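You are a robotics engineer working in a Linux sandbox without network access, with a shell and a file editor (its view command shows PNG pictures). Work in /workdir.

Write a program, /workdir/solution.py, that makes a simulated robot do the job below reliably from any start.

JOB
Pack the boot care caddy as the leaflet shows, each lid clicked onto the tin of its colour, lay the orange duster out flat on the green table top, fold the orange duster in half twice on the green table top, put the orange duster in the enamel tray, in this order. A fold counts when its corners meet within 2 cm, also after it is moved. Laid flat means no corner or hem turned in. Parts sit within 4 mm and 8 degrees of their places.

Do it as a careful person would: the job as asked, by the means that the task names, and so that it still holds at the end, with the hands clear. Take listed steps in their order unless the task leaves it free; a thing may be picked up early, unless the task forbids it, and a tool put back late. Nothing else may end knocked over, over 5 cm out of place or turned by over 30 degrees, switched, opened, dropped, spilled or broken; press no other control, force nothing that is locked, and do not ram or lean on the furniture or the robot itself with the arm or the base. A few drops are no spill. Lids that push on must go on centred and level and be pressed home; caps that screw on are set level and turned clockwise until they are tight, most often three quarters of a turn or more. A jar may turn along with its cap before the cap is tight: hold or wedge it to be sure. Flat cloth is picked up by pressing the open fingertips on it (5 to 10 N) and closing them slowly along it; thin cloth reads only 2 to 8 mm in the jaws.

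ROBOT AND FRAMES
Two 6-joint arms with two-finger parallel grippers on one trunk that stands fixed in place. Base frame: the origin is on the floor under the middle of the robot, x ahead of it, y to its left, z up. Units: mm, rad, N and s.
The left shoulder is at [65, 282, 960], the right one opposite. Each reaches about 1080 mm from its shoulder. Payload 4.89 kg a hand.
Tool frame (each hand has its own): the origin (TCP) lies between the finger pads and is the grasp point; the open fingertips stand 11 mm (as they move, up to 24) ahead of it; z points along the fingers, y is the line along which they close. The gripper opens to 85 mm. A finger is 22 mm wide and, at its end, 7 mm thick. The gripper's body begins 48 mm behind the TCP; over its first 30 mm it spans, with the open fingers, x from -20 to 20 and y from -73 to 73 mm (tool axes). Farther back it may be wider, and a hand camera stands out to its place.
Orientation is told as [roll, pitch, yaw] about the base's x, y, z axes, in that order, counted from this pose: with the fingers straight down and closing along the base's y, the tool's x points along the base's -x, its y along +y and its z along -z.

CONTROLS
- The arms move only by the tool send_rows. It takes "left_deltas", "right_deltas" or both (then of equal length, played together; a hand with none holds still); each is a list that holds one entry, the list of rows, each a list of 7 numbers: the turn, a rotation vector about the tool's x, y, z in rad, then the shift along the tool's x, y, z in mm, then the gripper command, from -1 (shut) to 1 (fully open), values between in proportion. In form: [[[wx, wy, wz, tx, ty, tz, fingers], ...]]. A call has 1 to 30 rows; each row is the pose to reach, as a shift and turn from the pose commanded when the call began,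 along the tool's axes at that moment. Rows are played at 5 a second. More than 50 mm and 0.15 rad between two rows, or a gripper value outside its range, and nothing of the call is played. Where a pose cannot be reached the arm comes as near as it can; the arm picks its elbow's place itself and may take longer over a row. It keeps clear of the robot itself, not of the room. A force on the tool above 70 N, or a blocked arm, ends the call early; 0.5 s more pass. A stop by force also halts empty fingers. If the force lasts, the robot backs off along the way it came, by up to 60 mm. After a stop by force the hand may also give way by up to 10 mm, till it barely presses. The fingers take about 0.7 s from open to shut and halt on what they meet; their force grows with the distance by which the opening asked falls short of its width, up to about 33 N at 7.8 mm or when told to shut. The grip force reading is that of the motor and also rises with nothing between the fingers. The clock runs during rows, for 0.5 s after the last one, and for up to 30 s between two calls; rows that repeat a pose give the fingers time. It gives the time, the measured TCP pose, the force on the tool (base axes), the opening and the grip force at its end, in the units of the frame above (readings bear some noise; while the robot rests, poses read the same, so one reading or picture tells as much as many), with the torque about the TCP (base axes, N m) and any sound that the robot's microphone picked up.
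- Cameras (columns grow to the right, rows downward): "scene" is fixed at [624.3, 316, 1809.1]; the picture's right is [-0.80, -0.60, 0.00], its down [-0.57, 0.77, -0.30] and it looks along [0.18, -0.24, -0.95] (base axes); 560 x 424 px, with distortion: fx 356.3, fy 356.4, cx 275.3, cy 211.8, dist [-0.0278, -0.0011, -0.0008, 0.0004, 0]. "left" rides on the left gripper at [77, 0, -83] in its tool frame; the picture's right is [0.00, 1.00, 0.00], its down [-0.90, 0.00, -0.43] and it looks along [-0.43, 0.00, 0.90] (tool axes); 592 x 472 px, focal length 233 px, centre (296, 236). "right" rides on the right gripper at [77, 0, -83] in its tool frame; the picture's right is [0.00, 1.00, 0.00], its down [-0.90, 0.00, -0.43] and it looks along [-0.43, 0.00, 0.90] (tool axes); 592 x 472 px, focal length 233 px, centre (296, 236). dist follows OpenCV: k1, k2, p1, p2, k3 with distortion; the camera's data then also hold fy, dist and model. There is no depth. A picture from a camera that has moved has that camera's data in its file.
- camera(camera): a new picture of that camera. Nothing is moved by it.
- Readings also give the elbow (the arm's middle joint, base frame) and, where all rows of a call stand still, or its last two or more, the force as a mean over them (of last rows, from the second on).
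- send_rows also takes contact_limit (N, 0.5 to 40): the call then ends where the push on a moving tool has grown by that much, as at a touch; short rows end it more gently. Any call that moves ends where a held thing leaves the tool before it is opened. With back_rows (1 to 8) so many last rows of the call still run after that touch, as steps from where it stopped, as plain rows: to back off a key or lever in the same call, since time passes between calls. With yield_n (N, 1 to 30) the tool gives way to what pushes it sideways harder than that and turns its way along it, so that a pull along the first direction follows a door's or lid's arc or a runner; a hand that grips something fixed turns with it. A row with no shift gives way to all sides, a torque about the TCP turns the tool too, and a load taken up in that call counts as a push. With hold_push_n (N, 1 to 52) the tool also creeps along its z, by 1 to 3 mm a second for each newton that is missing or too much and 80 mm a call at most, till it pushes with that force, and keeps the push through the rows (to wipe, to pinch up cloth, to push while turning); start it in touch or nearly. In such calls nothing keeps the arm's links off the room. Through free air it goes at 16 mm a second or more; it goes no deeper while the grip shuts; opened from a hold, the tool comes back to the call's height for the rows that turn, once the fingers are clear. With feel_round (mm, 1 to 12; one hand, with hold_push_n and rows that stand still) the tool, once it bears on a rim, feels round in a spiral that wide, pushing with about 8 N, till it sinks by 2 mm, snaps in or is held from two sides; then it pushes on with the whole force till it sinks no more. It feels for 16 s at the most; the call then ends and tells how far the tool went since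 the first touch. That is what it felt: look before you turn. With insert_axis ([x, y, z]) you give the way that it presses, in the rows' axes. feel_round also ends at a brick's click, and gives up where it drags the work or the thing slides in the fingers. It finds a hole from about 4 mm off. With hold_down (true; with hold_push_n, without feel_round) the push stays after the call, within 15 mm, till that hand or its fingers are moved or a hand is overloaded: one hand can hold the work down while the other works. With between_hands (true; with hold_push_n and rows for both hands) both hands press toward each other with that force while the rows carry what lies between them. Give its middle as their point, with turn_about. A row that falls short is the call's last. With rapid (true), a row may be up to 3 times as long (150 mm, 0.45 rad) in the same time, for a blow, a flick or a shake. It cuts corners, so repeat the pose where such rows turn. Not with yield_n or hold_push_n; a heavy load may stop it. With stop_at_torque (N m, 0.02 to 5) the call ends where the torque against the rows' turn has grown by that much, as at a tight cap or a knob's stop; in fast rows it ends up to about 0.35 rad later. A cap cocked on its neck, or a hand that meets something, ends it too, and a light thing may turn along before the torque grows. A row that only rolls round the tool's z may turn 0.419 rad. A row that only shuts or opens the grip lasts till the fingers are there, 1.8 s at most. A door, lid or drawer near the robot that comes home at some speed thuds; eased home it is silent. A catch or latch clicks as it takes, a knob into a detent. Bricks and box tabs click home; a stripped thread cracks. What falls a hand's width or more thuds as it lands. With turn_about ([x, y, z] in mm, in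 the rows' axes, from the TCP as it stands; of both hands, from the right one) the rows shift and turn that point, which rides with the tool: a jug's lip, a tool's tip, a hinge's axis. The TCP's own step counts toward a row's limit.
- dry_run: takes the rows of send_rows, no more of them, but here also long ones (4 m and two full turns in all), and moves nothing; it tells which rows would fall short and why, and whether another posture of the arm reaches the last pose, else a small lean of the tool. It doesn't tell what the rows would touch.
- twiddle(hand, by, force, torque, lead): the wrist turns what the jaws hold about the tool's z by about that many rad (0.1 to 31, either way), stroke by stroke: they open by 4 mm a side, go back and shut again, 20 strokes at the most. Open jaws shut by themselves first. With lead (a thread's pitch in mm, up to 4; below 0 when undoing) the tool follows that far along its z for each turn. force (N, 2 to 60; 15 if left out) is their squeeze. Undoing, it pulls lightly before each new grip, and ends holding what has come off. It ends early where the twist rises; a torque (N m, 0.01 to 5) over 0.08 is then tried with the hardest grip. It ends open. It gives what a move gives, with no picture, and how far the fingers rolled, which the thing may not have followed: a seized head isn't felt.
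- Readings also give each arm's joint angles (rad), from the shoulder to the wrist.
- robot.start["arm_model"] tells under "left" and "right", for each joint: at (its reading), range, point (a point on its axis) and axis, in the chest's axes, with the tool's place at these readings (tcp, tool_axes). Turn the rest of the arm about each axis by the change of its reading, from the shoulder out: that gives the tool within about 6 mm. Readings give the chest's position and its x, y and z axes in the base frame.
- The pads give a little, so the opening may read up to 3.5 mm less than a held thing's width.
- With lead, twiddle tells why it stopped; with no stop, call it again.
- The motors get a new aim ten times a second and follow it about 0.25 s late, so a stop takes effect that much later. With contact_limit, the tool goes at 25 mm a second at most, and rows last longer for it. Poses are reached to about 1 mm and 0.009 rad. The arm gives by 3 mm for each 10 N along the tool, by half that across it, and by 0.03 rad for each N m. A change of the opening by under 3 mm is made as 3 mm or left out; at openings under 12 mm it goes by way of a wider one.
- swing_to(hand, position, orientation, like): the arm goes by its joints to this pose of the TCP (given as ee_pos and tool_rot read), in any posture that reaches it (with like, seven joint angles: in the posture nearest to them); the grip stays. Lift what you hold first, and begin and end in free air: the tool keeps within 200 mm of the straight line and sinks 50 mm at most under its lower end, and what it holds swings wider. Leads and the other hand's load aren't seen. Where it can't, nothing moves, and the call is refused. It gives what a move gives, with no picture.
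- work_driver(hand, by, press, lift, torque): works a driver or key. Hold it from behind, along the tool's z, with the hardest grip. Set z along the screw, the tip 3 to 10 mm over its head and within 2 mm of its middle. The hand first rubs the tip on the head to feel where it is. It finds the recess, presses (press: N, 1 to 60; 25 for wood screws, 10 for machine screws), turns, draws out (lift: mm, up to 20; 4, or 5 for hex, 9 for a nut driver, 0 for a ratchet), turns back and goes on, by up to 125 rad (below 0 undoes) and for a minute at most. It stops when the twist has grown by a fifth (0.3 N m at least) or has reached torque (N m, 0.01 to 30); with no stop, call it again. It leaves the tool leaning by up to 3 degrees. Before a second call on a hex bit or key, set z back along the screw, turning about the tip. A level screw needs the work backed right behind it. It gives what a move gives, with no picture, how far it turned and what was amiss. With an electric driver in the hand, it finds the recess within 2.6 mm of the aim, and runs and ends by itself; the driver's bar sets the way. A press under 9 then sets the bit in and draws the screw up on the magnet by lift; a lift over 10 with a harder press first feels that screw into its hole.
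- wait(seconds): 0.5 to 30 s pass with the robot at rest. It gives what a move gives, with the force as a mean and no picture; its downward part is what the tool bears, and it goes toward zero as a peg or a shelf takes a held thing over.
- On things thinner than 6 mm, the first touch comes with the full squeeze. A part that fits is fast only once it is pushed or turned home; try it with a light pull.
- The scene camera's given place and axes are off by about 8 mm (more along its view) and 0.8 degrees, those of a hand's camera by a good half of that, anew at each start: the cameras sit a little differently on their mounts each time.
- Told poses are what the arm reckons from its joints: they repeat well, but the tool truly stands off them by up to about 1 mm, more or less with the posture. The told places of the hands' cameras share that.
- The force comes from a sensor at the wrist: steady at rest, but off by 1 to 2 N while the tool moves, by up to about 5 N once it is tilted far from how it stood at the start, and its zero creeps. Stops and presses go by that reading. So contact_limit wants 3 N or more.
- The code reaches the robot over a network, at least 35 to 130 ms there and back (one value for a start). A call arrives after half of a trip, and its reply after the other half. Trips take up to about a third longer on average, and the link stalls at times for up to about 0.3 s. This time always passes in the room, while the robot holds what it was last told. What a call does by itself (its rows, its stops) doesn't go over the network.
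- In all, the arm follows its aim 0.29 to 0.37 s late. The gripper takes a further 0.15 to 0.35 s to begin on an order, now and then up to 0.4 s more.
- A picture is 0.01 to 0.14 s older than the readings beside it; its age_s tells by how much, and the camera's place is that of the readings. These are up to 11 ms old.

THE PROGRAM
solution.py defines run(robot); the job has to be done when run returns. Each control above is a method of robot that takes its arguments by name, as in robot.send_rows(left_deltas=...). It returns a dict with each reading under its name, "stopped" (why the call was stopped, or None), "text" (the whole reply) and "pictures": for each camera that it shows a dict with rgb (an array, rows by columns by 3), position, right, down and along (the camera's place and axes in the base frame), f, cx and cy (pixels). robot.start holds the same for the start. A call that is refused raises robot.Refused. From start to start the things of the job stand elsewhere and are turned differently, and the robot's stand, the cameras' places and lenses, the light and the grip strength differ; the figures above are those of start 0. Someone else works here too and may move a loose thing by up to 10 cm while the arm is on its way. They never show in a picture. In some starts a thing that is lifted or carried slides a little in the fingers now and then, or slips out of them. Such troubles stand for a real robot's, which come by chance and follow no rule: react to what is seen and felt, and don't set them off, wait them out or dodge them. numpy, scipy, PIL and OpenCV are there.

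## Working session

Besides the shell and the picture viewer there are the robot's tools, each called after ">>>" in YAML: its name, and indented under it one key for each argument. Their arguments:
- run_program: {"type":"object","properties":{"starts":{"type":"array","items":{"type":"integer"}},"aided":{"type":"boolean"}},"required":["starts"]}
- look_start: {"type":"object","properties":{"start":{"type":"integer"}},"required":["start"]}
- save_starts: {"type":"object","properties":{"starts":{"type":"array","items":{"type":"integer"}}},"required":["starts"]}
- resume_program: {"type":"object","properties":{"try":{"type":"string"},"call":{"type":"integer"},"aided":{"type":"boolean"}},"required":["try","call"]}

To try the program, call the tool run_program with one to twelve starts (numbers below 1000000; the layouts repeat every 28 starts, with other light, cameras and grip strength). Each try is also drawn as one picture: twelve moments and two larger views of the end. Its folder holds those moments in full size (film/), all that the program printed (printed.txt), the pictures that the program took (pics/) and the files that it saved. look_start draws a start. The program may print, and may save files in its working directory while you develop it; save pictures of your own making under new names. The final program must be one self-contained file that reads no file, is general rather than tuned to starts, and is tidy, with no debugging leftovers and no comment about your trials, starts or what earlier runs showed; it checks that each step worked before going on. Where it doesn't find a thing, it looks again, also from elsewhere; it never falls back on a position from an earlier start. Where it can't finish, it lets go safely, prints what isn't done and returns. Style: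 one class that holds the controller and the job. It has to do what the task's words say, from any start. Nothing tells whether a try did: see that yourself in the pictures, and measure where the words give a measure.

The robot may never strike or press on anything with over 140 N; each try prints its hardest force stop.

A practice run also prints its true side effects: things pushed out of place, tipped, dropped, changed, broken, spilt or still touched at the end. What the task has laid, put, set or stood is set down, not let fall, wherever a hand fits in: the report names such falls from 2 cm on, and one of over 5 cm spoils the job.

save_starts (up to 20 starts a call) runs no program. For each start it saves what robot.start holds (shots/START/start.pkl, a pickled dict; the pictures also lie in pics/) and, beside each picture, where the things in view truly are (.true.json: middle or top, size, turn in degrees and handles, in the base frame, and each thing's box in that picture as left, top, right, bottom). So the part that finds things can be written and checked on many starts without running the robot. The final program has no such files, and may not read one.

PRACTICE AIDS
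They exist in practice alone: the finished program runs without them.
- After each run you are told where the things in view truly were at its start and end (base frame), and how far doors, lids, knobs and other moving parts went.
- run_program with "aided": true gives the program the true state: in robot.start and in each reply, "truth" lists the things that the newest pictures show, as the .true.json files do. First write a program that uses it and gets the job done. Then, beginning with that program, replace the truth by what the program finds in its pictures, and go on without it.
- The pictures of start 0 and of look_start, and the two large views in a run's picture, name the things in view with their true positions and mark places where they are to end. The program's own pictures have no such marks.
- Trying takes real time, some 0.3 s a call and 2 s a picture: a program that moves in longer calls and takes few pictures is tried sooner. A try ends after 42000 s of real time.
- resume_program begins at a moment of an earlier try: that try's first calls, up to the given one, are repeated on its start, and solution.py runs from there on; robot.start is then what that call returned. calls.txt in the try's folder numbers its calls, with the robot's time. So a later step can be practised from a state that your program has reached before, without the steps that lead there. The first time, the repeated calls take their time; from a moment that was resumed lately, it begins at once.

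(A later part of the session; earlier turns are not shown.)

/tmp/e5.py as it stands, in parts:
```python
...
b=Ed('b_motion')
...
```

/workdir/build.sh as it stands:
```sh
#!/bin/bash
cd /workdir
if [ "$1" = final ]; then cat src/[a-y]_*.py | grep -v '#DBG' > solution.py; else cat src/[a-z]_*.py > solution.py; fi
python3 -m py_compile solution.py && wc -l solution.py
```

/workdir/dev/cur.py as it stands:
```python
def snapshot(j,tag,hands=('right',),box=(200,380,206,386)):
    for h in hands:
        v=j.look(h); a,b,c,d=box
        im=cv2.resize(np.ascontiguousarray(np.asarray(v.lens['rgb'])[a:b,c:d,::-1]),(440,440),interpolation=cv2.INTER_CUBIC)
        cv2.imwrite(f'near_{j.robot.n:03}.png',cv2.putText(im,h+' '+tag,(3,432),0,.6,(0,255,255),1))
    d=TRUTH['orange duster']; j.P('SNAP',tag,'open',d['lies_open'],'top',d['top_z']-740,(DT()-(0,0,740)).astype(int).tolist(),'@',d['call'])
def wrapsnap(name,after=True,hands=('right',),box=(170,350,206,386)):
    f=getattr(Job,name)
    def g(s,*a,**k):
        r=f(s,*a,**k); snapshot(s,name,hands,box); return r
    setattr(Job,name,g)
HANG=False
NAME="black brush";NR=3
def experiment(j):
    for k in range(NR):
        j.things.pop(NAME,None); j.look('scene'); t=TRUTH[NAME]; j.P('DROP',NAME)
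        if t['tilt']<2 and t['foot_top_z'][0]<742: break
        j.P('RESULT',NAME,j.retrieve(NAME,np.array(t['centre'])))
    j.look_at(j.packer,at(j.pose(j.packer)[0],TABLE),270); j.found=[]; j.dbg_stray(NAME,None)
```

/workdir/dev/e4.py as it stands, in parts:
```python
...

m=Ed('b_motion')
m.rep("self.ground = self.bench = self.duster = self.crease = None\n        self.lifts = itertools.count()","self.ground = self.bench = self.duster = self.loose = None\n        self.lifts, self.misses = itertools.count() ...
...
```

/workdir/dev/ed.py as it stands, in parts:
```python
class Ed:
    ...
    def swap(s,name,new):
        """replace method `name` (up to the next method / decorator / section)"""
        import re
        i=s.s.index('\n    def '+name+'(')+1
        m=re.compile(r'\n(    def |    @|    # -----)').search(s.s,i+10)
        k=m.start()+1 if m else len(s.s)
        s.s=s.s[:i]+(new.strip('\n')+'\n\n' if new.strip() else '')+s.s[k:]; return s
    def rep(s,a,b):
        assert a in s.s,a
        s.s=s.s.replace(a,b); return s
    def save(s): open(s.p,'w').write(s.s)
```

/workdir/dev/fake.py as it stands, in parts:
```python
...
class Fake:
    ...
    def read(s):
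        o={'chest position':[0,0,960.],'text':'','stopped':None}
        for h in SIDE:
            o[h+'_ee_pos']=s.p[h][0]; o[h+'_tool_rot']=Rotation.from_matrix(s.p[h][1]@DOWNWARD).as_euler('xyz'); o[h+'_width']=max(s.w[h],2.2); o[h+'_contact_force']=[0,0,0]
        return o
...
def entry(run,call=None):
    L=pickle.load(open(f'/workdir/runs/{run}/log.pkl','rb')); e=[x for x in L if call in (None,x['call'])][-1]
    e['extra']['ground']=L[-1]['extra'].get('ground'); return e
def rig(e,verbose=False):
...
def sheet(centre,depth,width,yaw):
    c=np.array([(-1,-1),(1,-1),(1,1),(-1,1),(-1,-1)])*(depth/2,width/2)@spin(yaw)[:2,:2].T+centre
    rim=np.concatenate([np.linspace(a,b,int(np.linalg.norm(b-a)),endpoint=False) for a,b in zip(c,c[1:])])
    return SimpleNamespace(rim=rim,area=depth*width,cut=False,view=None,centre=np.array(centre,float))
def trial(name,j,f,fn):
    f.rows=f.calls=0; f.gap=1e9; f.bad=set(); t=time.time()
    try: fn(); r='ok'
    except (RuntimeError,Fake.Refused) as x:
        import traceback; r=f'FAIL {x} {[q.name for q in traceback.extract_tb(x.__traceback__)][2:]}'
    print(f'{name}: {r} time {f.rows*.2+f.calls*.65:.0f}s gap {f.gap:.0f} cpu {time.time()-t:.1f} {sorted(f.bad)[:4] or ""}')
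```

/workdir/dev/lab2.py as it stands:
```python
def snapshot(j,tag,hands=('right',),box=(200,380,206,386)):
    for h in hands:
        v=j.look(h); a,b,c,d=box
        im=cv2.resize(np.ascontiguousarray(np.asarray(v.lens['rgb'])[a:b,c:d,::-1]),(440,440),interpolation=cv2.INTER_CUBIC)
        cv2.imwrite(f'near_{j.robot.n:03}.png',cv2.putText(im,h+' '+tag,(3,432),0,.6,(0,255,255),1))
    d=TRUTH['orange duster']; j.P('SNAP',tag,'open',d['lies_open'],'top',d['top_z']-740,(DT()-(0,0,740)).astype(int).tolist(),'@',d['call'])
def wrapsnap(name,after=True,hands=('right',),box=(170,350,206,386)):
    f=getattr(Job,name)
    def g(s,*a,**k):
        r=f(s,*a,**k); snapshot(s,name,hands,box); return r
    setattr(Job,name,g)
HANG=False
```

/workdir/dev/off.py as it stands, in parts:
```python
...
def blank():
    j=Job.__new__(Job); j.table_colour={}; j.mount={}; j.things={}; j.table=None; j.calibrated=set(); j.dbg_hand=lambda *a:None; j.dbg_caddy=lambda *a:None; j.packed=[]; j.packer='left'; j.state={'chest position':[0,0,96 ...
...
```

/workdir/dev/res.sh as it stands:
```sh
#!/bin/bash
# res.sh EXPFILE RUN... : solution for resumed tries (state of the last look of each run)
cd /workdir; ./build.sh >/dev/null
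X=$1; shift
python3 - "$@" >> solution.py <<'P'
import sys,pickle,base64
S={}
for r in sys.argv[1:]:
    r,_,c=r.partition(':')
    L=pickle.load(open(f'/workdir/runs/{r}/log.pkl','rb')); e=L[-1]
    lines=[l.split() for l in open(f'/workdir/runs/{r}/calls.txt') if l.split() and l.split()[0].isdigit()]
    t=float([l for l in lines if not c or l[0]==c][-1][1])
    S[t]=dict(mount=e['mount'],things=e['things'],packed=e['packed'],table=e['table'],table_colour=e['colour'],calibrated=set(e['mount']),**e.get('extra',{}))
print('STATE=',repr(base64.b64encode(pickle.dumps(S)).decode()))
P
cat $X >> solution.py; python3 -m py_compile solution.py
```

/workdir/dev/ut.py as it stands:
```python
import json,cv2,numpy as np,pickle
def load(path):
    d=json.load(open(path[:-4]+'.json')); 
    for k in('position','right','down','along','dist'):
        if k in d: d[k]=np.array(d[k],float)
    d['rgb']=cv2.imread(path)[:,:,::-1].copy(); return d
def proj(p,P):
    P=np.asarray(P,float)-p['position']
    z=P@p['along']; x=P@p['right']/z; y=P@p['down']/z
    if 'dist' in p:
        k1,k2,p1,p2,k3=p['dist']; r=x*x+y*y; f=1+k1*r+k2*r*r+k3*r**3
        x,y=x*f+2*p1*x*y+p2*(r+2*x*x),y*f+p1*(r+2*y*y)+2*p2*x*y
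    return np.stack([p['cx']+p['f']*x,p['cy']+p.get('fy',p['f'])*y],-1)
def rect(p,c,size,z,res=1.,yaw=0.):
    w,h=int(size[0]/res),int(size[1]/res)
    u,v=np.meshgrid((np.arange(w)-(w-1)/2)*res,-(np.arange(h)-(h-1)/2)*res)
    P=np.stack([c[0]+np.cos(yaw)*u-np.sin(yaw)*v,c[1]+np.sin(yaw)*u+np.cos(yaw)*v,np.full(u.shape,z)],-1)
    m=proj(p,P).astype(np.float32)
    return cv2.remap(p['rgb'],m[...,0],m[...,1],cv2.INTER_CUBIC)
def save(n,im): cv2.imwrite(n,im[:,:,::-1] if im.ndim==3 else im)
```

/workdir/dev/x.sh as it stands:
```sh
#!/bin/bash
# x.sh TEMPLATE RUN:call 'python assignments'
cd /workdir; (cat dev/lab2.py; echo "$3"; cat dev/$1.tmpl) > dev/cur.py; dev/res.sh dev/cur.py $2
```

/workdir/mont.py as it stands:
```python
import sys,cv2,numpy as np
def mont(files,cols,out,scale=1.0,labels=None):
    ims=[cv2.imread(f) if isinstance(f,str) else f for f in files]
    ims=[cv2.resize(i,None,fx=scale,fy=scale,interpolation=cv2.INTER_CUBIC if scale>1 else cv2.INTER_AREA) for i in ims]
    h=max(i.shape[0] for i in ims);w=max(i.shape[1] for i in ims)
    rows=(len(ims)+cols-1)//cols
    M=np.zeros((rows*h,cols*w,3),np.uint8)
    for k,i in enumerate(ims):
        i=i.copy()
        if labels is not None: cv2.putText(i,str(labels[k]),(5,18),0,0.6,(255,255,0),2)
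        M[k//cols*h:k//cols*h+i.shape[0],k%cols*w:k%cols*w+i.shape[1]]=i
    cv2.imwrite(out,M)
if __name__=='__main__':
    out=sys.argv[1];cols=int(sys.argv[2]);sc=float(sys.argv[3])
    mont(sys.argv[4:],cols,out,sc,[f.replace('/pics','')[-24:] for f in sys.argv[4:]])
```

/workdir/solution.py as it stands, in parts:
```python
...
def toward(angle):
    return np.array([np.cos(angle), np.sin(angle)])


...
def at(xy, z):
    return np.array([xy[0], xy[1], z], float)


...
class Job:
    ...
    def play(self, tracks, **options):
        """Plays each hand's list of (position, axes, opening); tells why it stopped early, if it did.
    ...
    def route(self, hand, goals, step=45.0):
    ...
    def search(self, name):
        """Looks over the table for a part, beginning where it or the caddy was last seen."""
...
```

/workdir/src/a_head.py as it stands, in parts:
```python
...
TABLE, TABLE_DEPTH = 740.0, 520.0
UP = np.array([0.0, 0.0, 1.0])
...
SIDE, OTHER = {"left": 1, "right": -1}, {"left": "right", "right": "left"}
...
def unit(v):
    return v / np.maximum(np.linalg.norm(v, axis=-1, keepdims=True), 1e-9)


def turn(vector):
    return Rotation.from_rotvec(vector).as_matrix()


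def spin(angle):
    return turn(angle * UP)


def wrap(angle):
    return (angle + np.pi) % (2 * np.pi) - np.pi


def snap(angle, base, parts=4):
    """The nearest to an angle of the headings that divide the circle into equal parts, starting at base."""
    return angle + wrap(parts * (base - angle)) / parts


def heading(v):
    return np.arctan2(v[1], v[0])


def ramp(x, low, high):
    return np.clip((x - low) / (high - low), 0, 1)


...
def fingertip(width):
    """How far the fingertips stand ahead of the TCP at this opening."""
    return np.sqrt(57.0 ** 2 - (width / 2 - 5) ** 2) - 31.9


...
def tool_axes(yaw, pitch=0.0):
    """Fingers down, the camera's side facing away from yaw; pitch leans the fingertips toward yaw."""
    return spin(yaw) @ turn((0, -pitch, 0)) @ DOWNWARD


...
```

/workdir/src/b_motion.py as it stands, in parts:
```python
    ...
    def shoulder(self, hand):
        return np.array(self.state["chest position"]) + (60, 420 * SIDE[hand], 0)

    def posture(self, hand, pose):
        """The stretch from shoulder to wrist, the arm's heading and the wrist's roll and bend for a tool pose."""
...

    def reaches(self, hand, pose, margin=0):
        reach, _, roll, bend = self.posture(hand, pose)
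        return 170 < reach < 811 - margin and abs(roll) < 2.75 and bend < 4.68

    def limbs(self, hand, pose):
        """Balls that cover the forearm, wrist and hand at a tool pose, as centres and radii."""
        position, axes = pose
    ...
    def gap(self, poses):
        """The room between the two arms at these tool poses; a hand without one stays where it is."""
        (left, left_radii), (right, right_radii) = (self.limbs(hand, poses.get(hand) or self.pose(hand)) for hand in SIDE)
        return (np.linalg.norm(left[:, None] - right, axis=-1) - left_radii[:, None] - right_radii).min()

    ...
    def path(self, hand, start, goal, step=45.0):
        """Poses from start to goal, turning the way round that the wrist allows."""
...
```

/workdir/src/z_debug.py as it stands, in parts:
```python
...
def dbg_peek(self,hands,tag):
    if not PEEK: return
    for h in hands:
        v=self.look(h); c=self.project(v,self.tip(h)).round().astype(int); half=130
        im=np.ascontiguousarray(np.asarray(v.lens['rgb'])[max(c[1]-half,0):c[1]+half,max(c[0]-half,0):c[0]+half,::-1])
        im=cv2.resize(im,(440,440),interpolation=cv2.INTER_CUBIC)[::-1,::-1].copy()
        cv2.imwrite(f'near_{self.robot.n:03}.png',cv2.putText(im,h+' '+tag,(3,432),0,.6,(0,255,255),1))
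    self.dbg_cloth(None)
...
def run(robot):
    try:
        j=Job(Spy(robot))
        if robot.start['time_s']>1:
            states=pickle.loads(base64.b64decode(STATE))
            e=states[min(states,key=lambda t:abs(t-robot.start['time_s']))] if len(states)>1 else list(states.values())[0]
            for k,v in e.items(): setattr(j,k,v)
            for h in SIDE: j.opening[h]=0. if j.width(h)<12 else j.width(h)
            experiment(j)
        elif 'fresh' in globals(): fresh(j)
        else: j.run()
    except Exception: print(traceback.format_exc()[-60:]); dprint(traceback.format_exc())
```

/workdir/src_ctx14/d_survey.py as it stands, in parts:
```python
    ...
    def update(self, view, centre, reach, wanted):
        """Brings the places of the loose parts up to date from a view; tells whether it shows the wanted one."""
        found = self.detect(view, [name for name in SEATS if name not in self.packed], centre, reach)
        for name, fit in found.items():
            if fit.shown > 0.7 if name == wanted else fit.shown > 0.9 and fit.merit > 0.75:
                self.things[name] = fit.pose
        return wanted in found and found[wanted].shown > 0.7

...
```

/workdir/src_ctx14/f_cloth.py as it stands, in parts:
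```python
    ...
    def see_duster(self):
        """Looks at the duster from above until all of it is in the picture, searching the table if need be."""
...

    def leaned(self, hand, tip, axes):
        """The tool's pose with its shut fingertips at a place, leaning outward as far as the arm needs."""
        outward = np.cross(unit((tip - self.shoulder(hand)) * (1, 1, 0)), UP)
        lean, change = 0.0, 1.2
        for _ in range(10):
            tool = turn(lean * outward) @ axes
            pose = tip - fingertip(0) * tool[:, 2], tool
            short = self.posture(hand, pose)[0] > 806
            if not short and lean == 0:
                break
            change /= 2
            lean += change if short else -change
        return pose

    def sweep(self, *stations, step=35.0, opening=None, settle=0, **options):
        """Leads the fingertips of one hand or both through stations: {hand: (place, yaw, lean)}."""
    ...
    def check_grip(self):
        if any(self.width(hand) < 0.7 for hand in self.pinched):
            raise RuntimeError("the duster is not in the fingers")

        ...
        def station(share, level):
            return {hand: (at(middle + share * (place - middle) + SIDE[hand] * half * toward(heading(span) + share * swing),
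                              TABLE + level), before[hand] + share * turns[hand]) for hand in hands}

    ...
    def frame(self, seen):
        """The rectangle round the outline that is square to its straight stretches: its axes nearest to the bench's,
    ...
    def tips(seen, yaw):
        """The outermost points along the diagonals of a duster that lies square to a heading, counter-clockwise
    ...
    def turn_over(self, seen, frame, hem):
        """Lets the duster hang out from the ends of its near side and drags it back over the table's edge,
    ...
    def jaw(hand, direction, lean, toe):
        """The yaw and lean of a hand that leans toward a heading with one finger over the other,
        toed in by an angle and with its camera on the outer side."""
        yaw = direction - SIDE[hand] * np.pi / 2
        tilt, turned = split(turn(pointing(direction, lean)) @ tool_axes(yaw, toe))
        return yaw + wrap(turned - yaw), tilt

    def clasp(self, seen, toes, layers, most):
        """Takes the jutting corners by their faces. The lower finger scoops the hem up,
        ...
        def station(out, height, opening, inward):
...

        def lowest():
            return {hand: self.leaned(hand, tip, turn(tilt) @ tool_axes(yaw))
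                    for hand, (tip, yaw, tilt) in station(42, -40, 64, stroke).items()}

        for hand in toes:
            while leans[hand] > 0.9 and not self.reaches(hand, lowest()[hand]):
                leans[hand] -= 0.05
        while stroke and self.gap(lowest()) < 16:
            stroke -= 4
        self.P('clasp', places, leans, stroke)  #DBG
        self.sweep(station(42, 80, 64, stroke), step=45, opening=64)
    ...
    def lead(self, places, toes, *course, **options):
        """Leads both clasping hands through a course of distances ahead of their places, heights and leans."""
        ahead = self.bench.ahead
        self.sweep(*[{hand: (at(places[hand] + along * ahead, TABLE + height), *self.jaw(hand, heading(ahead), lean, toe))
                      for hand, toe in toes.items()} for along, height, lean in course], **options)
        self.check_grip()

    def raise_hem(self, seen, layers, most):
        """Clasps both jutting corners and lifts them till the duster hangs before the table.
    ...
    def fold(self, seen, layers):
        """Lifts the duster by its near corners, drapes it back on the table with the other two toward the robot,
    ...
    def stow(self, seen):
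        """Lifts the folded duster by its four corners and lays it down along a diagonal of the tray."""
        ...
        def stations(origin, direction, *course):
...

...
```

```bash
cd /workdir; cp -r src src_ctx15; cat dev/ed.py; python3 - <<'P'
import sys; sys.path.insert(0,'dev')
from ed import Ed
Ed('b_motion').swap('reaches','''    def reaches(self, hand, pose, margin=0):
        """Tells whether a pose is within the joints' ranges and keeps the hand off its own forearm."""
        reach, bearing, roll, bend = self.posture(hand, pose)
        outward = SIDE[hand] * pose[1][:, 2] @ spin(bearing)[:, 1]
        return 170 < reach < 811 - margin and abs(roll) < 2.75 and bend < 4.68 and outward < 0.82
''').save()
Ed('f_cloth').swap('leaned','''    def leaned(self, hand, tip, axes):
        """The tool's pose with its shut fingertips at a place, leaning outward or inward as far as the arm needs."""
        outward = np.cross(unit((tip - self.shoulder(hand)) * (1, 1, 0)), UP)
        pose = tip - fingertip(0) * axes[:, 2], axes
        reach = self.posture(hand, pose)[0]
        lean, wanted = 0.0, np.clip(reach, 178, 806)
        for change in 0.6 / 2 ** np.arange(9) if reach != wanted else ():
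            lean += change if reach > wanted else -change
            tool = turn(lean * outward) @ axes
            pose = tip - fingertip(0) * tool[:, 2], tool
            reach = self.posture(hand, pose)[0]
        return pose
''').rep('''        def lowest():
            return {hand: self.leaned(hand, tip, turn(tilt) @ tool_axes(yaw))
                    for hand, (tip, yaw, tilt) in station(42, -40, 64, stroke).items()}

        for hand in toes:
            while leans[hand] > 0.9 and not self.reaches(hand, lowest()[hand]):
                leans[hand] -= 0.05
        while stroke and self.gap(lowest()) < 16:
            stroke -= 4
''','''        def lowest():
            return [{hand: self.leaned(hand, tip, turn(tilt) @ tool_axes(yaw))
                     for hand, (tip, yaw, tilt) in station(out, -40, 64, stroke).items()} for out in (42, 0)]

        for hand in toes:
            while leans[hand] > 0.9 and not all(self.reaches(hand, poses[hand]) for poses in lowest()):
                leans[hand] -= 0.05
        while stroke and min(map(self.gap, lowest())) < 18:
            stroke -= 4
''').save()
P
grep -h " clasp " runs/087*/dbg.txt | sed 's/array//g' | cut -d' ' -f5- | awk '{print $(NF-4),$(NF-3),$(NF-2),$(NF-1),$NF}' | sort | uniq -c | sort -rn | head; grep -h " clasp " runs/087_start371/dbg.txt
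cat > dev/t61.py <<'P'
import sys; sys.path.insert(0,'/workdir/dev')
from off import *
j=blank()
def pose(h,x,y,z,lean,toe):
    yaw,tilt=j.jaw(h,0,lean,toe); return j.leaned(h,np.array([x,y,TABLE+z]),turn(tilt)@tool_axes(yaw))
for ey in (-100,-35,0,50,100):
  ask=np.arctan2(ey,590)
  for k in (.25,0,-.07):
    for base in (.25,.3):
        tl,tr=base-ask*k,base+ask*k; out=[]
        for dy,z,lean,s in ((-42,-10,1.25,1),(0,-10,1.25,1),(-8,30,1.25,1),(-38,304,.1,0),(222,137,0,0),(70,16,1.0,0)):
            P={'left':pose('left',585+dy,ey+58,z,lean,tl),'right':pose('right',585+dy,ey-58+44*s,z,lean,tr)}
            out.append(f"g{j.gap(P):.0f}")
        print(ey,k,base,*out)
P
python3 dev/t61.py
```

```text
class Ed:
    def __init__(s,name): s.p=f'/workdir/src/{name}.py'; s.s=open(s.p).read()
    def swap(s,name,new):
        """replace method `name` (up to the next method / decorator / section)"""
        import re
        i=s.s.index('\n    def '+name+'(')+1
        m=re.compile(r'\n(    def |    @|    # -----)').search(s.s,i+10)
        k=m.start()+1 if m else len(s.s)
        s.s=s.s[:i]+(new.strip('\n')+'\n\n' if new.strip() else '')+s.s[k:]; return s
    def rep(s,a,b):
        assert a in s.s,a
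        s.s=s.s.replace(a,b); return s
    def save(s): open(s.p,'w').write(s.s)
     30 {'left': 1.25, 'right': 1.25} 44
      6 {'left': 1.2, 'right': 1.25} 44
      4 {'left': 1.15, 'right': 1.25} 44
      1 {'left': 1.25, 'right': 1.2} 44
      1 {'left': 1.0999999999999999, 'right': 1.25} 44
      1 -71. ])} {'right': 1.25} 44
      1 , -32.7])} {'right': 1.25} 44
      1 ([582.8, 44.9])} {'right': 1.25} 44
      1 ([582.7, 12.1])} {'right': 1.25} 44
      1 ([582.5, -6.9])} {'right': 1.25} 44
306 t=564 r=929 clasp {'left': array([584.5, 101.1]), 'right': array([ 583.9, -166.9])} {'left': 1.25, 'right': 1.2} 44
347 t=656 r=1122 clasp {'left': array([584.2,  25.1]), 'right': array([584.1, -92.4])} {'left': 1.25, 'right': 1.25} 44
382 t=733 r=1275 clasp {'right': array([581.5, -92.9])} {'right': 1.25} 44
-100 0.25 0.25 g28 g28 g28 g72 g72 g72
-100 0.25 0.3 g38 g38 g38 g82 g82 g82
-100 0 0.25 g28 g28 g28 g72 g72 g72
-100 0 0.3 g38 g38 g38 g82 g82 g82
-100 -0.07 0.25 g28 g28 g28 g72 g72 g72
-100 -0.07 0.3 g38 g38 g38 g82 g82 g82
-35 0.25 0.25 g28 g28 g28 g72 g72 g72
-35 0.25 0.3 g38 g38 g38 g82 g82 g82
-35 0 0.25 g28 g28 g28 g72 g72 g72
-35 0 0.3 g38 g38 g38 g82 g82 g82
-35 -0.07 0.25 g28 g28 g28 g72 g72 g72
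-35 -0.07 0.3 g38 g38 g38 g82 g82 g82
0 0.25 0.25 g28 g28 g28 g72 g72 g72
0 0.25 0.3 g38 g38 g38 g82 g82 g82
0 0 0.25 g28 g28 g28 g72 g72 g72
0 0 0.3 g38 g38 g38 g82 g82 g82
0 -0.07 0.25 g28 g28 g28 g72 g72 g72
0 -0.07 0.3 g38 g38 g38 g82 g82 g82
50 0.25 0.25 g28 g28 g28 g72 g72 g72
50 0.25 0.3 g38 g38 g38 g82 g82 g82
50 0 0.25 g28 g28 g28 g72 g72 g72
50 0 0.3 g38 g38 g38 g82 g82 g82
50 -0.07 0.25 g28 g28 g28 g72 g72 g72
50 -0.07 0.3 g38 g38 g38 g82 g82 g82
100 0.25 0.25 g28 g28 g28 g72 g72 g72
100 0.25 0.3 g38 g38 g38 g82 g82 g82
100 0 0.25 g28 g28 g28 g72 g72 g72
100 0 0.3 g38 g38 g38 g82 g82 g82
100 -0.07 0.25 g28 g28 g28 g72 g72 g72
100 -0.07 0.3 g38 g38 g38 g82 g82 g82
```

```bash
cd /workdir; ./build.sh; cat >> solution.py <<'P'
def fresh(j):
    def pose(h,e,a,half,dy,z,lean,toe):
        yaw,tilt=j.jaw(h,a,lean,toe); return j.leaned(h,at(e+dy*toward(a)+SIDE[h]*half*toward(a+np.pi/2),TABLE+z),turn(tilt)@tool_axes(yaw))
    def dry(rows):
        d={}
        for h in SIDE:
            o,f=j.pose(h); d[h+'_deltas']=[[[*Rotation.from_matrix(f.T@p[h][1]).as_rotvec().tolist(),*((p[h][0]-o)@f).tolist(),0.5] for p in rows]]
        return j.robot.r.dry_run(**d)['text']
    for a,es,ts in ((0,((590,-35),(590,40)),((.25,.25),(.265,.235),(.3,.3),(.35,.35))),(np.pi/2,((512,90),(536,140),(480,140)),((.3,.2),(.25,.25),(.2,.3),(.15,.35),(.2,.4),(.1,.4),(.25,.35)))):
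        for e in es:
            e=np.array(e,float)
            j.play({h:[(*p,64.) for p in j.route(h,[pose(h,e,a,170,-60,190,1.0,.25)])] for h in SIDE})
            for tl,tr in ts:
                out=[]
                for ll,dy in ((1.25,-47),(1.25,-5),(1.1,-5),(1.0,70)):
                    halves=np.arange(84,25,-2)
                    rows=[{'left':pose('left',e,a,h,dy,-10,ll,tl),'right':pose('right',e,a,h,dy,-10,1.25 if dy<0 else 1.0,tr)} for h in halves]
                    t=dry(rows); m=re.search(r'\(row (\d+): ([^;]*)',t)
                    out.append(f'{2*halves[int(m[1])-1]} {m[2][-4:]} g{j.gap(rows[int(m[1])-1]):.0f} |' if m else '- |')
                print(e,tl,tr,*out)
P
python3 -m py_compile solution.py
```

```text
2505 solution.py
```

>>> run_program:
  starts: [380]
  aided: true

```text
start 380: the program ran to its end; ended at 39 s after 123 calls; force stops 0; side effects: none; picture: runs/089_start380/film.png
truly, at the start (base frame, mm): boot care caddy middle [390.0, 502.0, 753.0], turned 174.0 degrees; black polish tin middle [329.0, 377.0, 757.0], turned -131.0 degrees; red polish tin middle [705.0, 268.0, 757.0], turned -172.0 degrees; green polish tin middle [361.0, 247.0, 757.0], turned -103.0 degrees; black shoe brush middle [572.0, 257.0, 757.0], turned 99.0 degrees; yellow shoe brush middle [359.0, 309.0, 757.0], turned -3.0 degrees; leather oil bottle middle [648.0, 386.0, 777.0], turned -17.0 degrees; black tin lid middle [447.0, 171.0, 746.0], turned -31.0 degrees; red tin lid middle [318.0, 157.0, 746.0], turned 13.0 degrees; green tin lid middle [472.0, 321.0, 746.0], turned -122.0 degrees; orange duster middle [1020.0, 445.0, 762.0], its own corners [[944.0, 520.0, 744.0], [1028.0, 547.0, 751.0], [1024.0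, 371.0, 762.0], [937.0, 374.0, 745.0]], 25% lying open; green table top top [960.0, 350.0, 740.0], turned 0.0 degrees; tray top [923.0, 227.0, 744.0], turned 7.0 degrees; leaflet middle [495.0, 684.0, 873.0], turned 0.0 degrees
truly, at the end (base frame, mm): boot care caddy middle [390.0, 502.0, 753.0], turned 174.0 degrees; black polish tin middle [329.0, 377.0, 757.0], turned -131.0 degrees; red polish tin middle [705.0, 268.0, 757.0], turned -172.0 degrees; green polish tin middle [361.0, 247.0, 757.0], turned -103.0 degrees; black shoe brush middle [572.0, 257.0, 757.0], turned 99.0 degrees; yellow shoe brush middle [359.0, 309.0, 757.0], turned -3.0 degrees; leather oil bottle middle [648.0, 386.0, 777.0], turned -17.0 degrees; black tin lid middle [447.0, 171.0, 746.0], turned -31.0 degrees; red tin lid middle [318.0, 157.0, 746.0], turned 13.0 degrees; green tin lid middle [472.0, 321.0, 746.0], turned -122.0 degrees; orange duster middle [1020.0, 445.0, 762.0], its own corners [[944.0, 520.0, 744.0], [1028.0, 547.0, 751.0], [1024.0, 371.0, 762.0], [937.0, 374.0, 745.0]], 25% lying open; green table top top [960.0, 350.0, 740.0], turned 0.0 degrees; tray top [923.0, 227.0, 744.0], turned 7.0 degrees; enamel tray middle [923.0, 227.0, 752.0], turned 7.0 degrees
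[590. -35.] 0.25 0.25 - | - | - | - |
[590. -35.] 0.265 0.235 - | - | - | - |
[590. -35.] 0.3 0.3 - | - | - | - |
[590. -35.] 0.35 0.35 168 der) g144 | - | - | - |
[590.  40.] 0.25 0.25 - | - | - | - |
[590.  40.] 0.265 0.235 - | - | - | - |
[590.  40.] 0.3 0.3 - | - | - | - |
[590.  40.] 0.35 0.35 168 der) g144 | - | - | - |
[512.  90.] 0.3 0.2 - | 168 der) g87 | 168 der) g92 | 168 der) g98 |
[512.  90.] 0.25 0.25 - | - | - | 168 der) g96 |
[512.  90.] 0.2 0.3 - | - | - | 168 der) g94 |
[512.  90.] 0.15 0.35 - | - | - | 168 der) g94 |
[512.  90.] 0.2 0.4 - | - | - | 168 der) g120 |
[512.  90.] 0.1 0.4 - | - | - | 168 der) g94 |
[512.  90.] 0.25 0.35 - | - | - | 168 der) g119 |
[536. 140.] 0.3 0.2 168 der) g88 | 168 der) g93 | 168 der) g102 | 168 der) g104 |
[536. 140.] 0.25 0.25 - | 168 der) g91 | 168 der) g97 | 168 der) g101 |
[536. 140.] 0.2 0.3 - | 84 der) g9 | 84 der) g17 | 168 der) g98 |
[536. 140.] 0.15 0.35 - | - | - | 168 der) g96 |
[536. 140.] 0.2 0.4 - | - | - | 168 der) g121 |
[536. 140.] 0.1 0.4 - | - | - | 168 der) g95 |
[536. 140.] 0.25 0.35 - | - | - | 168 der) g122 |
[480. 140.] 0.3 0.2 - | - | - | - |
[480. 140.] 0.25 0.25 64  arm g-11 | - | - | - |
[480. 140.] 0.2 0.3 168 der) g90 | - | - | - |
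[480. 140.] 0.15 0.35 64  arm g-0 | 168 der) g95 | 168 der) g96 | - |
[480. 140.] 0.2 0.4 168 der) g100 | 168 der) g112 | 168 der) g125 | - |
[480. 140.] 0.1 0.4 168 der) g81 | 168 der) g95 | 60  arm g-9 | - |
[480. 140.] 0.25 0.35 168 der) g103 | 168 der) g119 | 168 der) g121 | - |
```

```bash
cd /workdir; cat runs/089_start380/dbg.txt | cut -c1-300; sed -n 1,12p runs/089_start380/calls.txt | cut -c1-300; sed -n 345,356p runs/087_start371/calls.txt | cut -c1-300; grep -h "^ *3[45][0-9] " runs/087_start371/dbg.txt | cut -c1-200
```

```text
   [5 t=21.6] right hand out of reach, approached as far as the arm can: row 2 (row 2: joint 6 at its end (1 is at the shoulder); short by 11.0 mm and 0.017 rad)
   [7 t=35.5] right hand out of reach, approached as far as the arm can: row 17 (row 17: joint 6 at its end (1 is at the shoulder); short by 1.0 mm and 0.052 rad)
1 3.7 s send_rows
2 3.8 s dry_run
3 3.9 s dry_run
4 4.0 s dry_run
5 4.1 s dry_run
6 4.2 s dry_run
7 4.3 s dry_run
8 4.5 s dry_run
9 4.6 s dry_run
10 4.7 s dry_run
11 4.8 s dry_run
12 4.9 s dry_run
345 653.6 s send_rows
346 656.4 s send_rows
347 656.4 s camera
348 661.0 s send_rows
349 662.6 s send_rows
350 666.0 s send_rows
351 667.6 s send_rows
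352 668.7 s send_rows
353 670.4 s send_rows
354 671.5 s send_rows
355 674.0 s send_rows
356 675.5 s send_rows
343 t=649 r=1112 glided left tip [624.1  21.7 740.6] F [ 4.1 -0.2  8.3] w 0.0 | right tip [624.  -85.5 742.6] F [ 3.8 -0.5  9.1] w 0.0 |
347 t=656 r=1122 CLOTH area 44149 centre [718.1 -33.8] cut False open 0.5 top 751.0 [[567, -105, 737], [862, -104, 749], [860, -106, 741], [570, -105, 732]] @ 347
347 t=656 r=1122 present 302.9615258463539 [-2.  -0.3] 0.0
347 t=656 r=1122 clasp {'left': array([584.2,  25.1]), 'right': array([584.1, -92.4])} {'left': 1.25, 'right': 1.25} 44
356 t=676 r=1155 clasped left tip [584.2  25.  742.7] F [ 3.5 -1.9  2.7] w 2.4 | right tip [584.  -91.9 742.7] F [ 0.3 -1.4  2.4] w 2.4 |
```

```bash
cd /workdir; python3 - <<'P'
import pickle
s=pickle.load(open('/workdir/shots/16/start.pkl','rb'))
for h in ('left','right'):
    m=s['arm_model'][h]
    js=m['joints'] if isinstance(m,dict) and 'joints' in m else m
    print(h,[ (x['at'],x['range']) for x in js] if isinstance(js,list) else {k:js[k] for k in ('at','range')})
P
cat > dev/t62.py <<'P'
import sys; sys.path.insert(0,'/workdir/dev')
from off import *
j=blank()
def pose(h,e,a,half,dy,z,lean,toe):
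    yaw,tilt=j.jaw(h,a,lean,toe); return j.leaned(h,at(np.array(e)+dy*toward(a)+SIDE[h]*half*toward(a+np.pi/2),TABLE+z),turn(tilt)@tool_axes(yaw))
def lat(h,p): return SIDE[h]*p[1][:,2]@spin(j.posture(h,p)[1])[:,1]
for e in ((512,90),(536,140),(480,140)):
    for h in SIDE:
        p=pose(h,e,np.pi/2,170,-60,190,1.0,.25); print(e,h,lat(h,p),np.round(j.posture(h,p),2))
    for tr in (-.1,.25,.35,.4):
        print('  ',tr,[round(lat('right',pose('right',e,np.pi/2,half,dy,-10,l,tr)),2) for half in (58,132) for l,dy in((1.25,-47),(1.25,-5),(1,70))])
for tr in (.25,.3,.35,.5):
    print('front',tr,[round(lat('right',pose('right',(590,y),0,half,dy,-10,l,tr)),2) for y in (-35,100) for half in (14,58,132) for l,dy in((1.25,-47),(1.25,-5))])
P
python3 dev/t62.py
```

```text
left {'at': [-0.46164, -0.10402, 0.00017, 2.0265, 1.92213, 1.57062, -0.46181], 'range': [[-2.96706, 2.96706], [-1.65806, 1.95477], [0.0, 0.0], [0.03491, 2.86234], [-1.15192, 4.76475], [-2.96706, 2.96706], [-3.05433, 3.05433]]}
right {'at': [0.53477, 0.41504, 0.0, 1.28945, 1.70431, 1.56923, 0.53442], 'range': [[-2.96706, 2.96706], [-1.65806, 1.95477], [0.0, 0.0], [0.03491, 2.86234], [-1.15192, 4.76475], [-2.96706, 2.96706], [-3.05433, 3.05433]]}
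(512, 90) left 0.6371088143163139 [591.98  -1.02  -1.2    1.23]
(512, 90) right -0.8419729530291504 [631.18   0.14   3.01   1.83]
   -0.1 [np.float64(-0.92), np.float64(-0.9), np.float64(-0.73), np.float64(-0.92), np.float64(-0.9), np.float64(-0.75)]
   0.25 [np.float64(-0.95), np.float64(-0.95), np.float64(-0.85), np.float64(-0.94), np.float64(-0.95), np.float64(-0.85)]
   0.35 [np.float64(-0.93), np.float64(-0.94), np.float64(-0.86), np.float64(-0.93), np.float64(-0.94), np.float64(-0.86)]
   0.4 [np.float64(-0.92), np.float64(-0.94), np.float64(-0.86), np.float64(-0.92), np.float64(-0.93), np.float64(-0.86)]
(536, 140) left 0.6792940561598585 [551.    -0.94  -1.12   1.34]
(536, 140) right -0.8484033287317457 [667.1    0.2    3.12   1.88]
   -0.1 [np.float64(-0.89), np.float64(-0.87), np.float64(-0.7), np.float64(-0.9), np.float64(-0.88), np.float64(-0.72)]
   0.25 [np.float64(-0.95), np.float64(-0.95), np.float64(-0.85), np.float64(-0.95), np.float64(-0.95), np.float64(-0.85)]
   0.35 [np.float64(-0.94), np.float64(-0.95), np.float64(-0.86), np.float64(-0.94), np.float64(-0.95), np.float64(-0.86)]
   0.4 [np.float64(-0.94), np.float64(-0.95), np.float64(-0.87), np.float64(-0.93), np.float64(-0.94), np.float64(-0.86)]
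(480, 140) left 0.6359769418772175 [536.2   -1.02  -1.2    1.3 ]
(480, 140) right -0.8495543777912932 [614.63   0.22  -3.13   2.  ]
   -0.1 [np.float64(-0.89), np.float64(-0.86), np.float64(-0.68), np.float64(-0.9), np.float64(-0.87), np.float64(-0.71)]
   0.25 [np.float64(-0.95), np.float64(-0.95), np.float64(-0.84), np.float64(-0.95), np.float64(-0.95), np.float64(-0.85)]
   0.35 [np.float64(-0.95), np.float64(-0.95), np.float64(-0.86), np.float64(-0.94), np.float64(-0.95), np.float64(-0.86)]
   0.4 [np.float64(-0.94), np.float64(-0.95), np.float64(-0.87), np.float64(-0.94), np.float64(-0.95), np.float64(-0.87)]
front 0.25 [np.float64(0.28), np.float64(0.22), np.float64(0.17), np.float64(0.12), np.float64(-0.05), np.float64(-0.08), np.float64(0.49), np.float64(0.44), np.float64(0.43), np.float64(0.38), np.float64(0.31), np.float64(0.26)]
front 0.3 [np.float64(0.19), np.float64(0.14), np.float64(0.08), np.float64(0.04), np.float64(-0.15), np.float64(-0.17), np.float64(0.43), np.float64(0.38), np.float64(0.37), np.float64(0.31), np.float64(0.23), np.float64(0.18)]
front 0.35 [np.float64(0.11), np.float64(0.06), np.float64(-0.01), np.float64(-0.05), np.float64(-0.24), np.float64(-0.26), np.float64(0.36), np.float64(0.31), np.float64(0.29), np.float64(0.24), np.float64(0.15), np.float64(0.1)]
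front 0.5 [np.float64(-0.15), np.float64(-0.19), np.float64(-0.27), np.float64(-0.3), np.float64(-0.51), np.float64(-0.5), np.float64(0.14), np.float64(0.09), np.float64(0.06), np.float64(0.01), np.float64(-0.1), np.float64(-0.15)]
```

```bash
cd /workdir; cat > dev/t63.py <<'P'
import sys; sys.path.insert(0,'/workdir/dev')
from off import *
from functools import lru_cache
j=blank()
@lru_cache(None)
def pose(h,x,y,z,lean,toe):
    yaw,tilt=j.jaw(h,np.pi/2,lean,toe); return j.leaned(h,np.array([x,y,TABLE+z]),turn(tilt)@tool_axes(yaw))
def lat(h,p): return SIDE[h]*p[1][:,2]@spin(j.posture(h,p)[1])[:,1]
for ey in (90,140):
  for ex in (440,470,500,530):
    for tr in (0,.1,.2,.3):
      rr=[j.posture('right',pose('right',ex+58,ey+dy,z,l,tr))[2] for dy,z,l in ((-47,110,1.25),(-47,-10,1.25),(-5,-10,1.25),(0,60,.9),(-5,150,.4),(-43,304,.1),(65,16,1.),(25,140,.6))]
      worst=min(wrap(r+np.pi/2)-np.pi/2 for r in rr)
      if worst<-3.03: print(ey,ex,tr,'roll',round(worst,2)); continue
      out=[]
      for tl in (.25,.32,.39,.46):
        ll=max(l for l in (.5,.6,.7,.8,.9,.95,1.,1.05,1.1,1.15,1.2,1.25) if l==.5 or lat('left',pose('left',ex-58+30,ey-5,-10,l,tl))<.82)
        lf=max(l for l in (.5,.6,.7,.8,.9,1.) if l==.5 or lat('left',pose('left',ex-58,ey+65,16,l,tl))<.8)
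        st=next((s for s in range(44,-1,-4) if min(j.gap({'left':pose('left',ex-58+s,ey+dy,-10,ll,tl),'right':pose('right',ex+58,ey+dy,-10,1.25,tr)}) for dy in(-47,-5))>18),-1)
        g=min(j.gap({'left':pose('left',ex-58,ey+dy,z,l,tl),'right':pose('right',ex+58,ey+dy,z,l,tr)}) for dy,z,l in((0,60,.9),(-5,150,.4),(-43,304,.1),(217,137,0),(137,66,.7),(65,16,lf),(25,140,.6)))
        out.append(f'{tl}: L{ll} {lf} s{st} g{g:.0f} |')
      print(ey,ex,tr,round(worst,2),*out)
P
python3 dev/t63.py
```

```text
90 440 0 -2.65 0.25: L1.25 1.0 s-1 g3 | 0.32: L1.25 1.0 s-1 g18 | 0.39: L1.2 1.0 s20 g32 | 0.46: L1.05 0.9 s44 g47 |
90 440 0.1 -2.93 0.25: L1.25 1.0 s-1 g15 | 0.32: L1.25 1.0 s0 g32 | 0.39: L1.2 1.0 s20 g48 | 0.46: L1.05 0.9 s44 g63 |
90 440 0.2 roll -3.24
90 440 0.3 roll -3.51
90 470 0 -2.67 0.25: L1.25 1.0 s-1 g0 | 0.32: L1.25 1.0 s-1 g15 | 0.39: L1.1 0.9 s40 g30 | 0.46: L1.0 0.8 s44 g45 |
90 470 0.1 -2.96 0.25: L1.25 1.0 s-1 g13 | 0.32: L1.25 1.0 s-1 g29 | 0.39: L1.1 0.9 s32 g46 | 0.46: L1.0 0.8 s44 g62 |
90 470 0.2 roll -3.26
90 470 0.3 roll -3.53
90 500 0 -2.7 0.25: L1.25 1.0 s-1 g-3 | 0.32: L1.15 1.0 s4 g13 | 0.39: L1.05 0.9 s40 g28 | 0.46: L0.95 0.8 s44 g42 |
90 500 0.1 -2.99 0.25: L1.25 1.0 s-1 g11 | 0.32: L1.15 1.0 s4 g28 | 0.39: L1.05 0.9 s40 g44 | 0.46: L0.95 0.8 s44 g60 |
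90 500 0.2 roll -3.29
90 500 0.3 roll -3.55
90 530 0 -2.72 0.25: L1.25 1.0 s-1 g-5 | 0.32: L1.1 0.9 s16 g10 | 0.39: L1.0 0.9 s44 g26 | 0.46: L0.9 0.8 s44 g41 |
90 530 0.1 -3.01 0.25: L1.25 1.0 s-1 g9 | 0.32: L1.1 0.9 s8 g26 | 0.39: L1.0 0.9 s44 g43 | 0.46: L0.9 0.8 s44 g59 |
90 530 0.2 roll -3.31
90 530 0.3 roll -3.57
140 440 0 -2.52 0.25: L1.25 1.0 s8 g14 | 0.32: L1.2 1.0 s32 g28 | 0.39: L1.05 0.9 s40 g42 | 0.46: L0.95 0.8 s44 g54 |
140 440 0.1 -2.65 0.25: L1.25 1.0 s4 g27 | 0.32: L1.2 1.0 s32 g43 | 0.39: L1.05 0.9 s44 g58 | 0.46: L0.95 0.8 s44 g62 |
140 440 0.2 -2.94 0.25: L1.25 1.0 s8 g41 | 0.32: L1.2 1.0 s32 g58 | 0.39: L1.05 0.9 s44 g70 | 0.46: L0.95 0.8 s44 g70 |
140 440 0.3 roll -3.25
140 470 0 -2.54 0.25: L1.25 1.0 s4 g11 | 0.32: L1.1 0.9 s36 g25 | 0.39: L1.0 0.9 s44 g39 | 0.46: L0.9 0.8 s44 g54 |
140 470 0.1 -2.69 0.25: L1.25 1.0 s0 g24 | 0.32: L1.1 0.9 s44 g40 | 0.39: L1.0 0.9 s44 g55 | 0.46: L0.9 0.8 s44 g66 |
140 470 0.2 -2.98 0.25: L1.25 1.0 s8 g39 | 0.32: L1.1 0.9 s44 g56 | 0.39: L1.0 0.9 s44 g73 | 0.46: L0.9 0.8 s44 g74 |
140 470 0.3 roll -3.29
140 500 0 -2.57 0.25: L1.2 1.0 s12 g8 | 0.32: L1.05 0.9 s36 g23 | 0.39: L0.95 0.9 s44 g37 | 0.46: L0.9 0.8 s44 g51 |
140 500 0.1 -2.72 0.25: L1.2 1.0 s4 g21 | 0.32: L1.05 0.9 s44 g37 | 0.39: L0.95 0.9 s44 g53 | 0.46: L0.9 0.8 s44 g68 |
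140 500 0.2 -3.02 0.25: L1.2 1.0 s8 g37 | 0.32: L1.05 0.9 s44 g54 | 0.39: L0.95 0.9 s44 g70 | 0.46: L0.9 0.8 s44 g77 |
140 500 0.3 roll -3.33
140 530 0 -2.59 0.25: L1.1 1.0 s28 g5 | 0.32: L1.0 0.9 s36 g20 | 0.39: L0.95 0.8 s44 g34 | 0.46: L0.9 0.8 s44 g49 |
140 530 0.1 -2.76 0.25: L1.1 1.0 s20 g19 | 0.32: L1.0 0.9 s44 g35 | 0.39: L0.95 0.8 s44 g51 | 0.46: L0.9 0.8 s44 g66 |
140 530 0.2 roll -3.05
140 530 0.3 roll -3.36
```

```bash
cd /workdir; python3 - <<'P'
import sys; sys.path.insert(0,'dev')
from ed import Ed
e=Ed('f_cloth')
e.rep('''                                     facing=snap(heading(centre), heading(ahead)))''','''                                     facing=snap(heading(centre), heading(ahead)), askew=wrap(heading(edge) - heading(ahead)))''')
e.rep('''        places, toes = self.raise_hem(self.see_duster(), 1, 6)''','''        holds = self.raise_hem(self.see_duster(), 1, 6)''')
e.rep('self.lead(places, toes,','self.lead(holds,').rep("self.dbg_peek(toes, 'flipped')","self.dbg_peek(holds, 'flipped')").rep("self.dbg_peek(toes, 'over')","self.dbg_peek(holds, 'over')")
e.rep('''up to a most. Gives the places of the fingertips."""''','''up to a most. Gives where and how each hand holds."""''')
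e.rep('''        self.pinched = {hand: -SIDE[hand] * np.pi / 2 for hand in toes}
        return places
''','''        self.pinched = {hand: -SIDE[hand] * np.pi / 2 for hand in toes}
        return {hand: SimpleNamespace(place=places[hand], toe=toe, lean=leans[hand]) for hand, toe in toes.items()}
''')
e.swap('lead','''    def lead(self, holds, *course, **options):
        """Leads both clasping hands through a course of distances ahead of their places, heights and leans."""
        ahead = self.bench.ahead
        self.sweep(*[{hand: (at(hold.place + along * ahead, TABLE + height),
                             *self.jaw(hand, heading(ahead), min(lean, hold.lean - 0.1), hold.toe))
                      for hand, hold in holds.items()} for along, height, lean in course], **options)
        self.check_grip()
''')
e.swap('raise_hem','''    def raise_hem(self, seen, layers, most):
        """Clasps both jutting corners and lifts them till the duster hangs before the table; gives the holds."""
        limits = (-0.1, 0.28) if layers == 1 else (0.05, 0.37)
        holds = self.clasp(seen, {hand: np.clip(0.25 - side * self.bench.askew / 4, *limits) for hand, side in SIDE.items()},
                           layers, most)
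        self.lead(holds, (5, 60, 0.9), (0, 150, 0.4), (-38, 304, 0.1), step=25, settle=2)
        return holds
''')
e.rep('''        places, toes = self.raise_hem(seen, layers, layers)
        low = 12 + 8 * max(toes.values())
''','''        holds = self.raise_hem(seen, layers, layers)
        places = {hand: hold.place for hand, hold in holds.items()}
        low = 12 + 8 * max(hold.toe for hold in holds.values())
''')
e.rep('''        places = {hand: middle + side * row / 2 for hand, side in SIDE.items()}
        self.lead(holds, (10''','''        for hand, hold in holds.items():
            hold.place = middle + SIDE[hand] * row / 2
        self.lead(holds, (10''')
e.rep('''        place = self.clasp(seen, {hand: 0.5}, 4, 4)[hand]''','''        hold = self.clasp(seen, {hand: 0.5 - 0.2 * ramp(abs(self.bench.askew), 0.5, 1.2)}, 4, 4)[hand]''')
e.rep("lean, -0.18))}","lean, hold.toe - 0.68))}").rep("stations(place, diagonal,","stations(hold.place, diagonal,")
e.save()
P
sed -i 's/^    j.bench.facing=snap.*/&; j.bench.askew=wrap(heading(j.bench.edge)-heading(j.bench.ahead))/' dev/fake.py
sed -i 's/^            for h in SIDE: j.opening/            if j.bench: j.bench.askew=wrap(heading(j.bench.edge)-heading(j.bench.ahead))\n&/' src/z_debug.py
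tail -8 dev/fake.py
cat > dev/t64.py <<'P'
import sys; sys.path.insert(0,'/workdir/dev')
from fake import *
for run in ['087_start380','087_start390','078_start306','087_start371','087_start395']:
    e=entry(run); j,f,_=rig(e); b=j.bench; a=heading(b.ahead); j.dbg_peek=lambda *a:None
    j.P=lambda *a:a[0] in('dodge','clasp','stow') and print('    ',a[0],*a[-2:])
    def hard(h,p,m):
        r,be,ro,bend=j.posture(h,p); return 165<r<814 and abs(ro)<3.03 and bend<4.72 and SIDE[h]*p[1][:,2]@spin(be)[:,1]<.825
    f.j=SimpleNamespace(reaches=hard,posture=j.posture,gap=j.gap)
    j.see_tray=lambda v:None
    print(run,b.edge)
    for name,dep,wid,w in(('over',300,300,2),('f1',300,300,2),('f2',300,150,3),('stow',150,150,4)):
        f.p={h:(at(j.shoulder(h)+(400,0,0),TABLE+290),tool_axes(0)) for h in SIDE}; j.state.update(f.read())
        s=sheet(b.edge+(dep/2-28)*b.ahead,dep,wid,a); j.duster=s.centre; j.width=lambda h:w
        j.silhouette=lambda v,c,l=2:s if l==2 else sheet(s.centre+70*b.ahead,dep,wid,a)
        j.see_duster()
        hem=SimpleNamespace(ends=j.tips(sheet(b.centre,300,300,a),a+np.pi)[0][:2],open=True)
        trial('  '+name,j,f,{'over':lambda:j.turn_over(sheet(b.centre,300,300,a),j.frame(s),hem),'f1':lambda:j.fold(s,1),'f2':lambda:j.fold(s,2),'stow':lambda:j.stow(s)}[name]); j.pinched={}
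P
python3 dev/t64.py
```

```text
    rim=np.concatenate([np.linspace(a,b,int(np.linalg.norm(b-a)),endpoint=False) for a,b in zip(c,c[1:])])
    return SimpleNamespace(rim=rim,area=depth*width,cut=False,view=None,centre=np.array(centre,float))
def trial(name,j,f,fn):
    f.rows=f.calls=0; f.gap=1e9; f.bad=set(); t=time.time()
    try: fn(); r='ok'
    except (RuntimeError,Fake.Refused) as x:
        import traceback; r=f'FAIL {x} {[q.name for q in traceback.extract_tb(x.__traceback__)][2:]}'
    print(f'{name}: {r} time {f.rows*.2+f.calls*.65:.0f}s gap {f.gap:.0f} cpu {time.time()-t:.1f} {sorted(f.bad)[:4] or ""}')
087_start380 [512.27  90.05]
     clasp {'left': 1.25, 'right': 1.25} 44
  over: ok time 52s gap 33 cpu 1.7 
     clasp {'left': 1.25, 'right': 1.25} 44
  f1: ok time 37s gap 33 cpu 1.1 
     clasp {'left': 0.9999999999999998, 'right': 1.25} 44
  f2: ok time 37s gap 21 cpu 1.1 
     clasp {'left': 1.0999999999999999} 44
     stow [ 44.83 -38.43] 2.7324626028970336
  stow: ok time 35s gap 158 cpu 0.7 
087_start390 [535.9  140.18]
     clasp {'left': 1.15, 'right': 1.25} 44
  over: ok time 53s gap 49 cpu 1.8 
     clasp {'left': 1.15, 'right': 1.25} 44
  f1: ok time 37s gap 66 cpu 1.1 
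     clasp {'left': 0.9499999999999997, 'right': 1.25} 44
  f2: ok time 37s gap 22 cpu 1.1 
     clasp {'left': 0.9999999999999998} 44
     stow [ 45.04 -45.42] 2.7105854224856527
  stow: ok time 35s gap 208 cpu 0.7 
078_start306 [520.11 140.06]
     clasp {'left': 1.2, 'right': 1.25} 44
  over: ok time 53s gap 50 cpu 1.8 
     clasp {'left': 1.2, 'right': 1.25} 44
  f1: ok time 37s gap 59 cpu 1.1 
     clasp {'left': 0.9499999999999997, 'right': 1.25} 44
  f2: ok time 37s gap 22 cpu 1.1 
     clasp {'left': 0.9999999999999998} 44
     stow [ 44.96 -45.46] 2.72188294097303
  stow: ok time 35s gap 209 cpu 0.7 
087_start371 [590.16 -33.87]
     clasp {'left': 1.25, 'right': 1.2} 44
  over: ok time 50s gap 126 cpu 1.2 
     clasp {'left': 1.25, 'right': 1.2} 44
  f1: ok time 35s gap 133 cpu 1.0 
     clasp {'left': 1.25, 'right': 1.25} 44
  f2: ok time 35s gap 27 cpu 1.0 
     clasp {'right': 1.25} 44
     stow [44.82 54.01] 0.1603977510439023
  stow: ok time 38s gap 345 cpu 0.6 
087_start395 [590.06  36.18]
     clasp {'left': 1.2, 'right': 1.25} 44
  over: ok time 51s gap 126 cpu 1.1 
     clasp {'left': 1.2, 'right': 1.25} 44
  f1: ok time 35s gap 133 cpu 1.0 
     clasp {'left': 1.25, 'right': 1.25} 44
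  f2: ok time 35s gap 27 cpu 1.0 
     clasp {'right': 1.25} 44
     stow [45.02 38.96] 0.10573359893265355
  stow: ok time 37s gap 287 cpu 0.6 
```

```bash
cd /workdir; dev/x.sh x29 "087_start380:305 087_start390:314" 'NR=6;BEFORE=2;PEEK=True'; sed -n 303,307p runs/087_start380/calls.txt
```

```text
303 589.1 s send_rows
304 593.0 s send_rows
305 597.6 s send_rows
306 597.7 s camera
307 600.1 s send_rows
```

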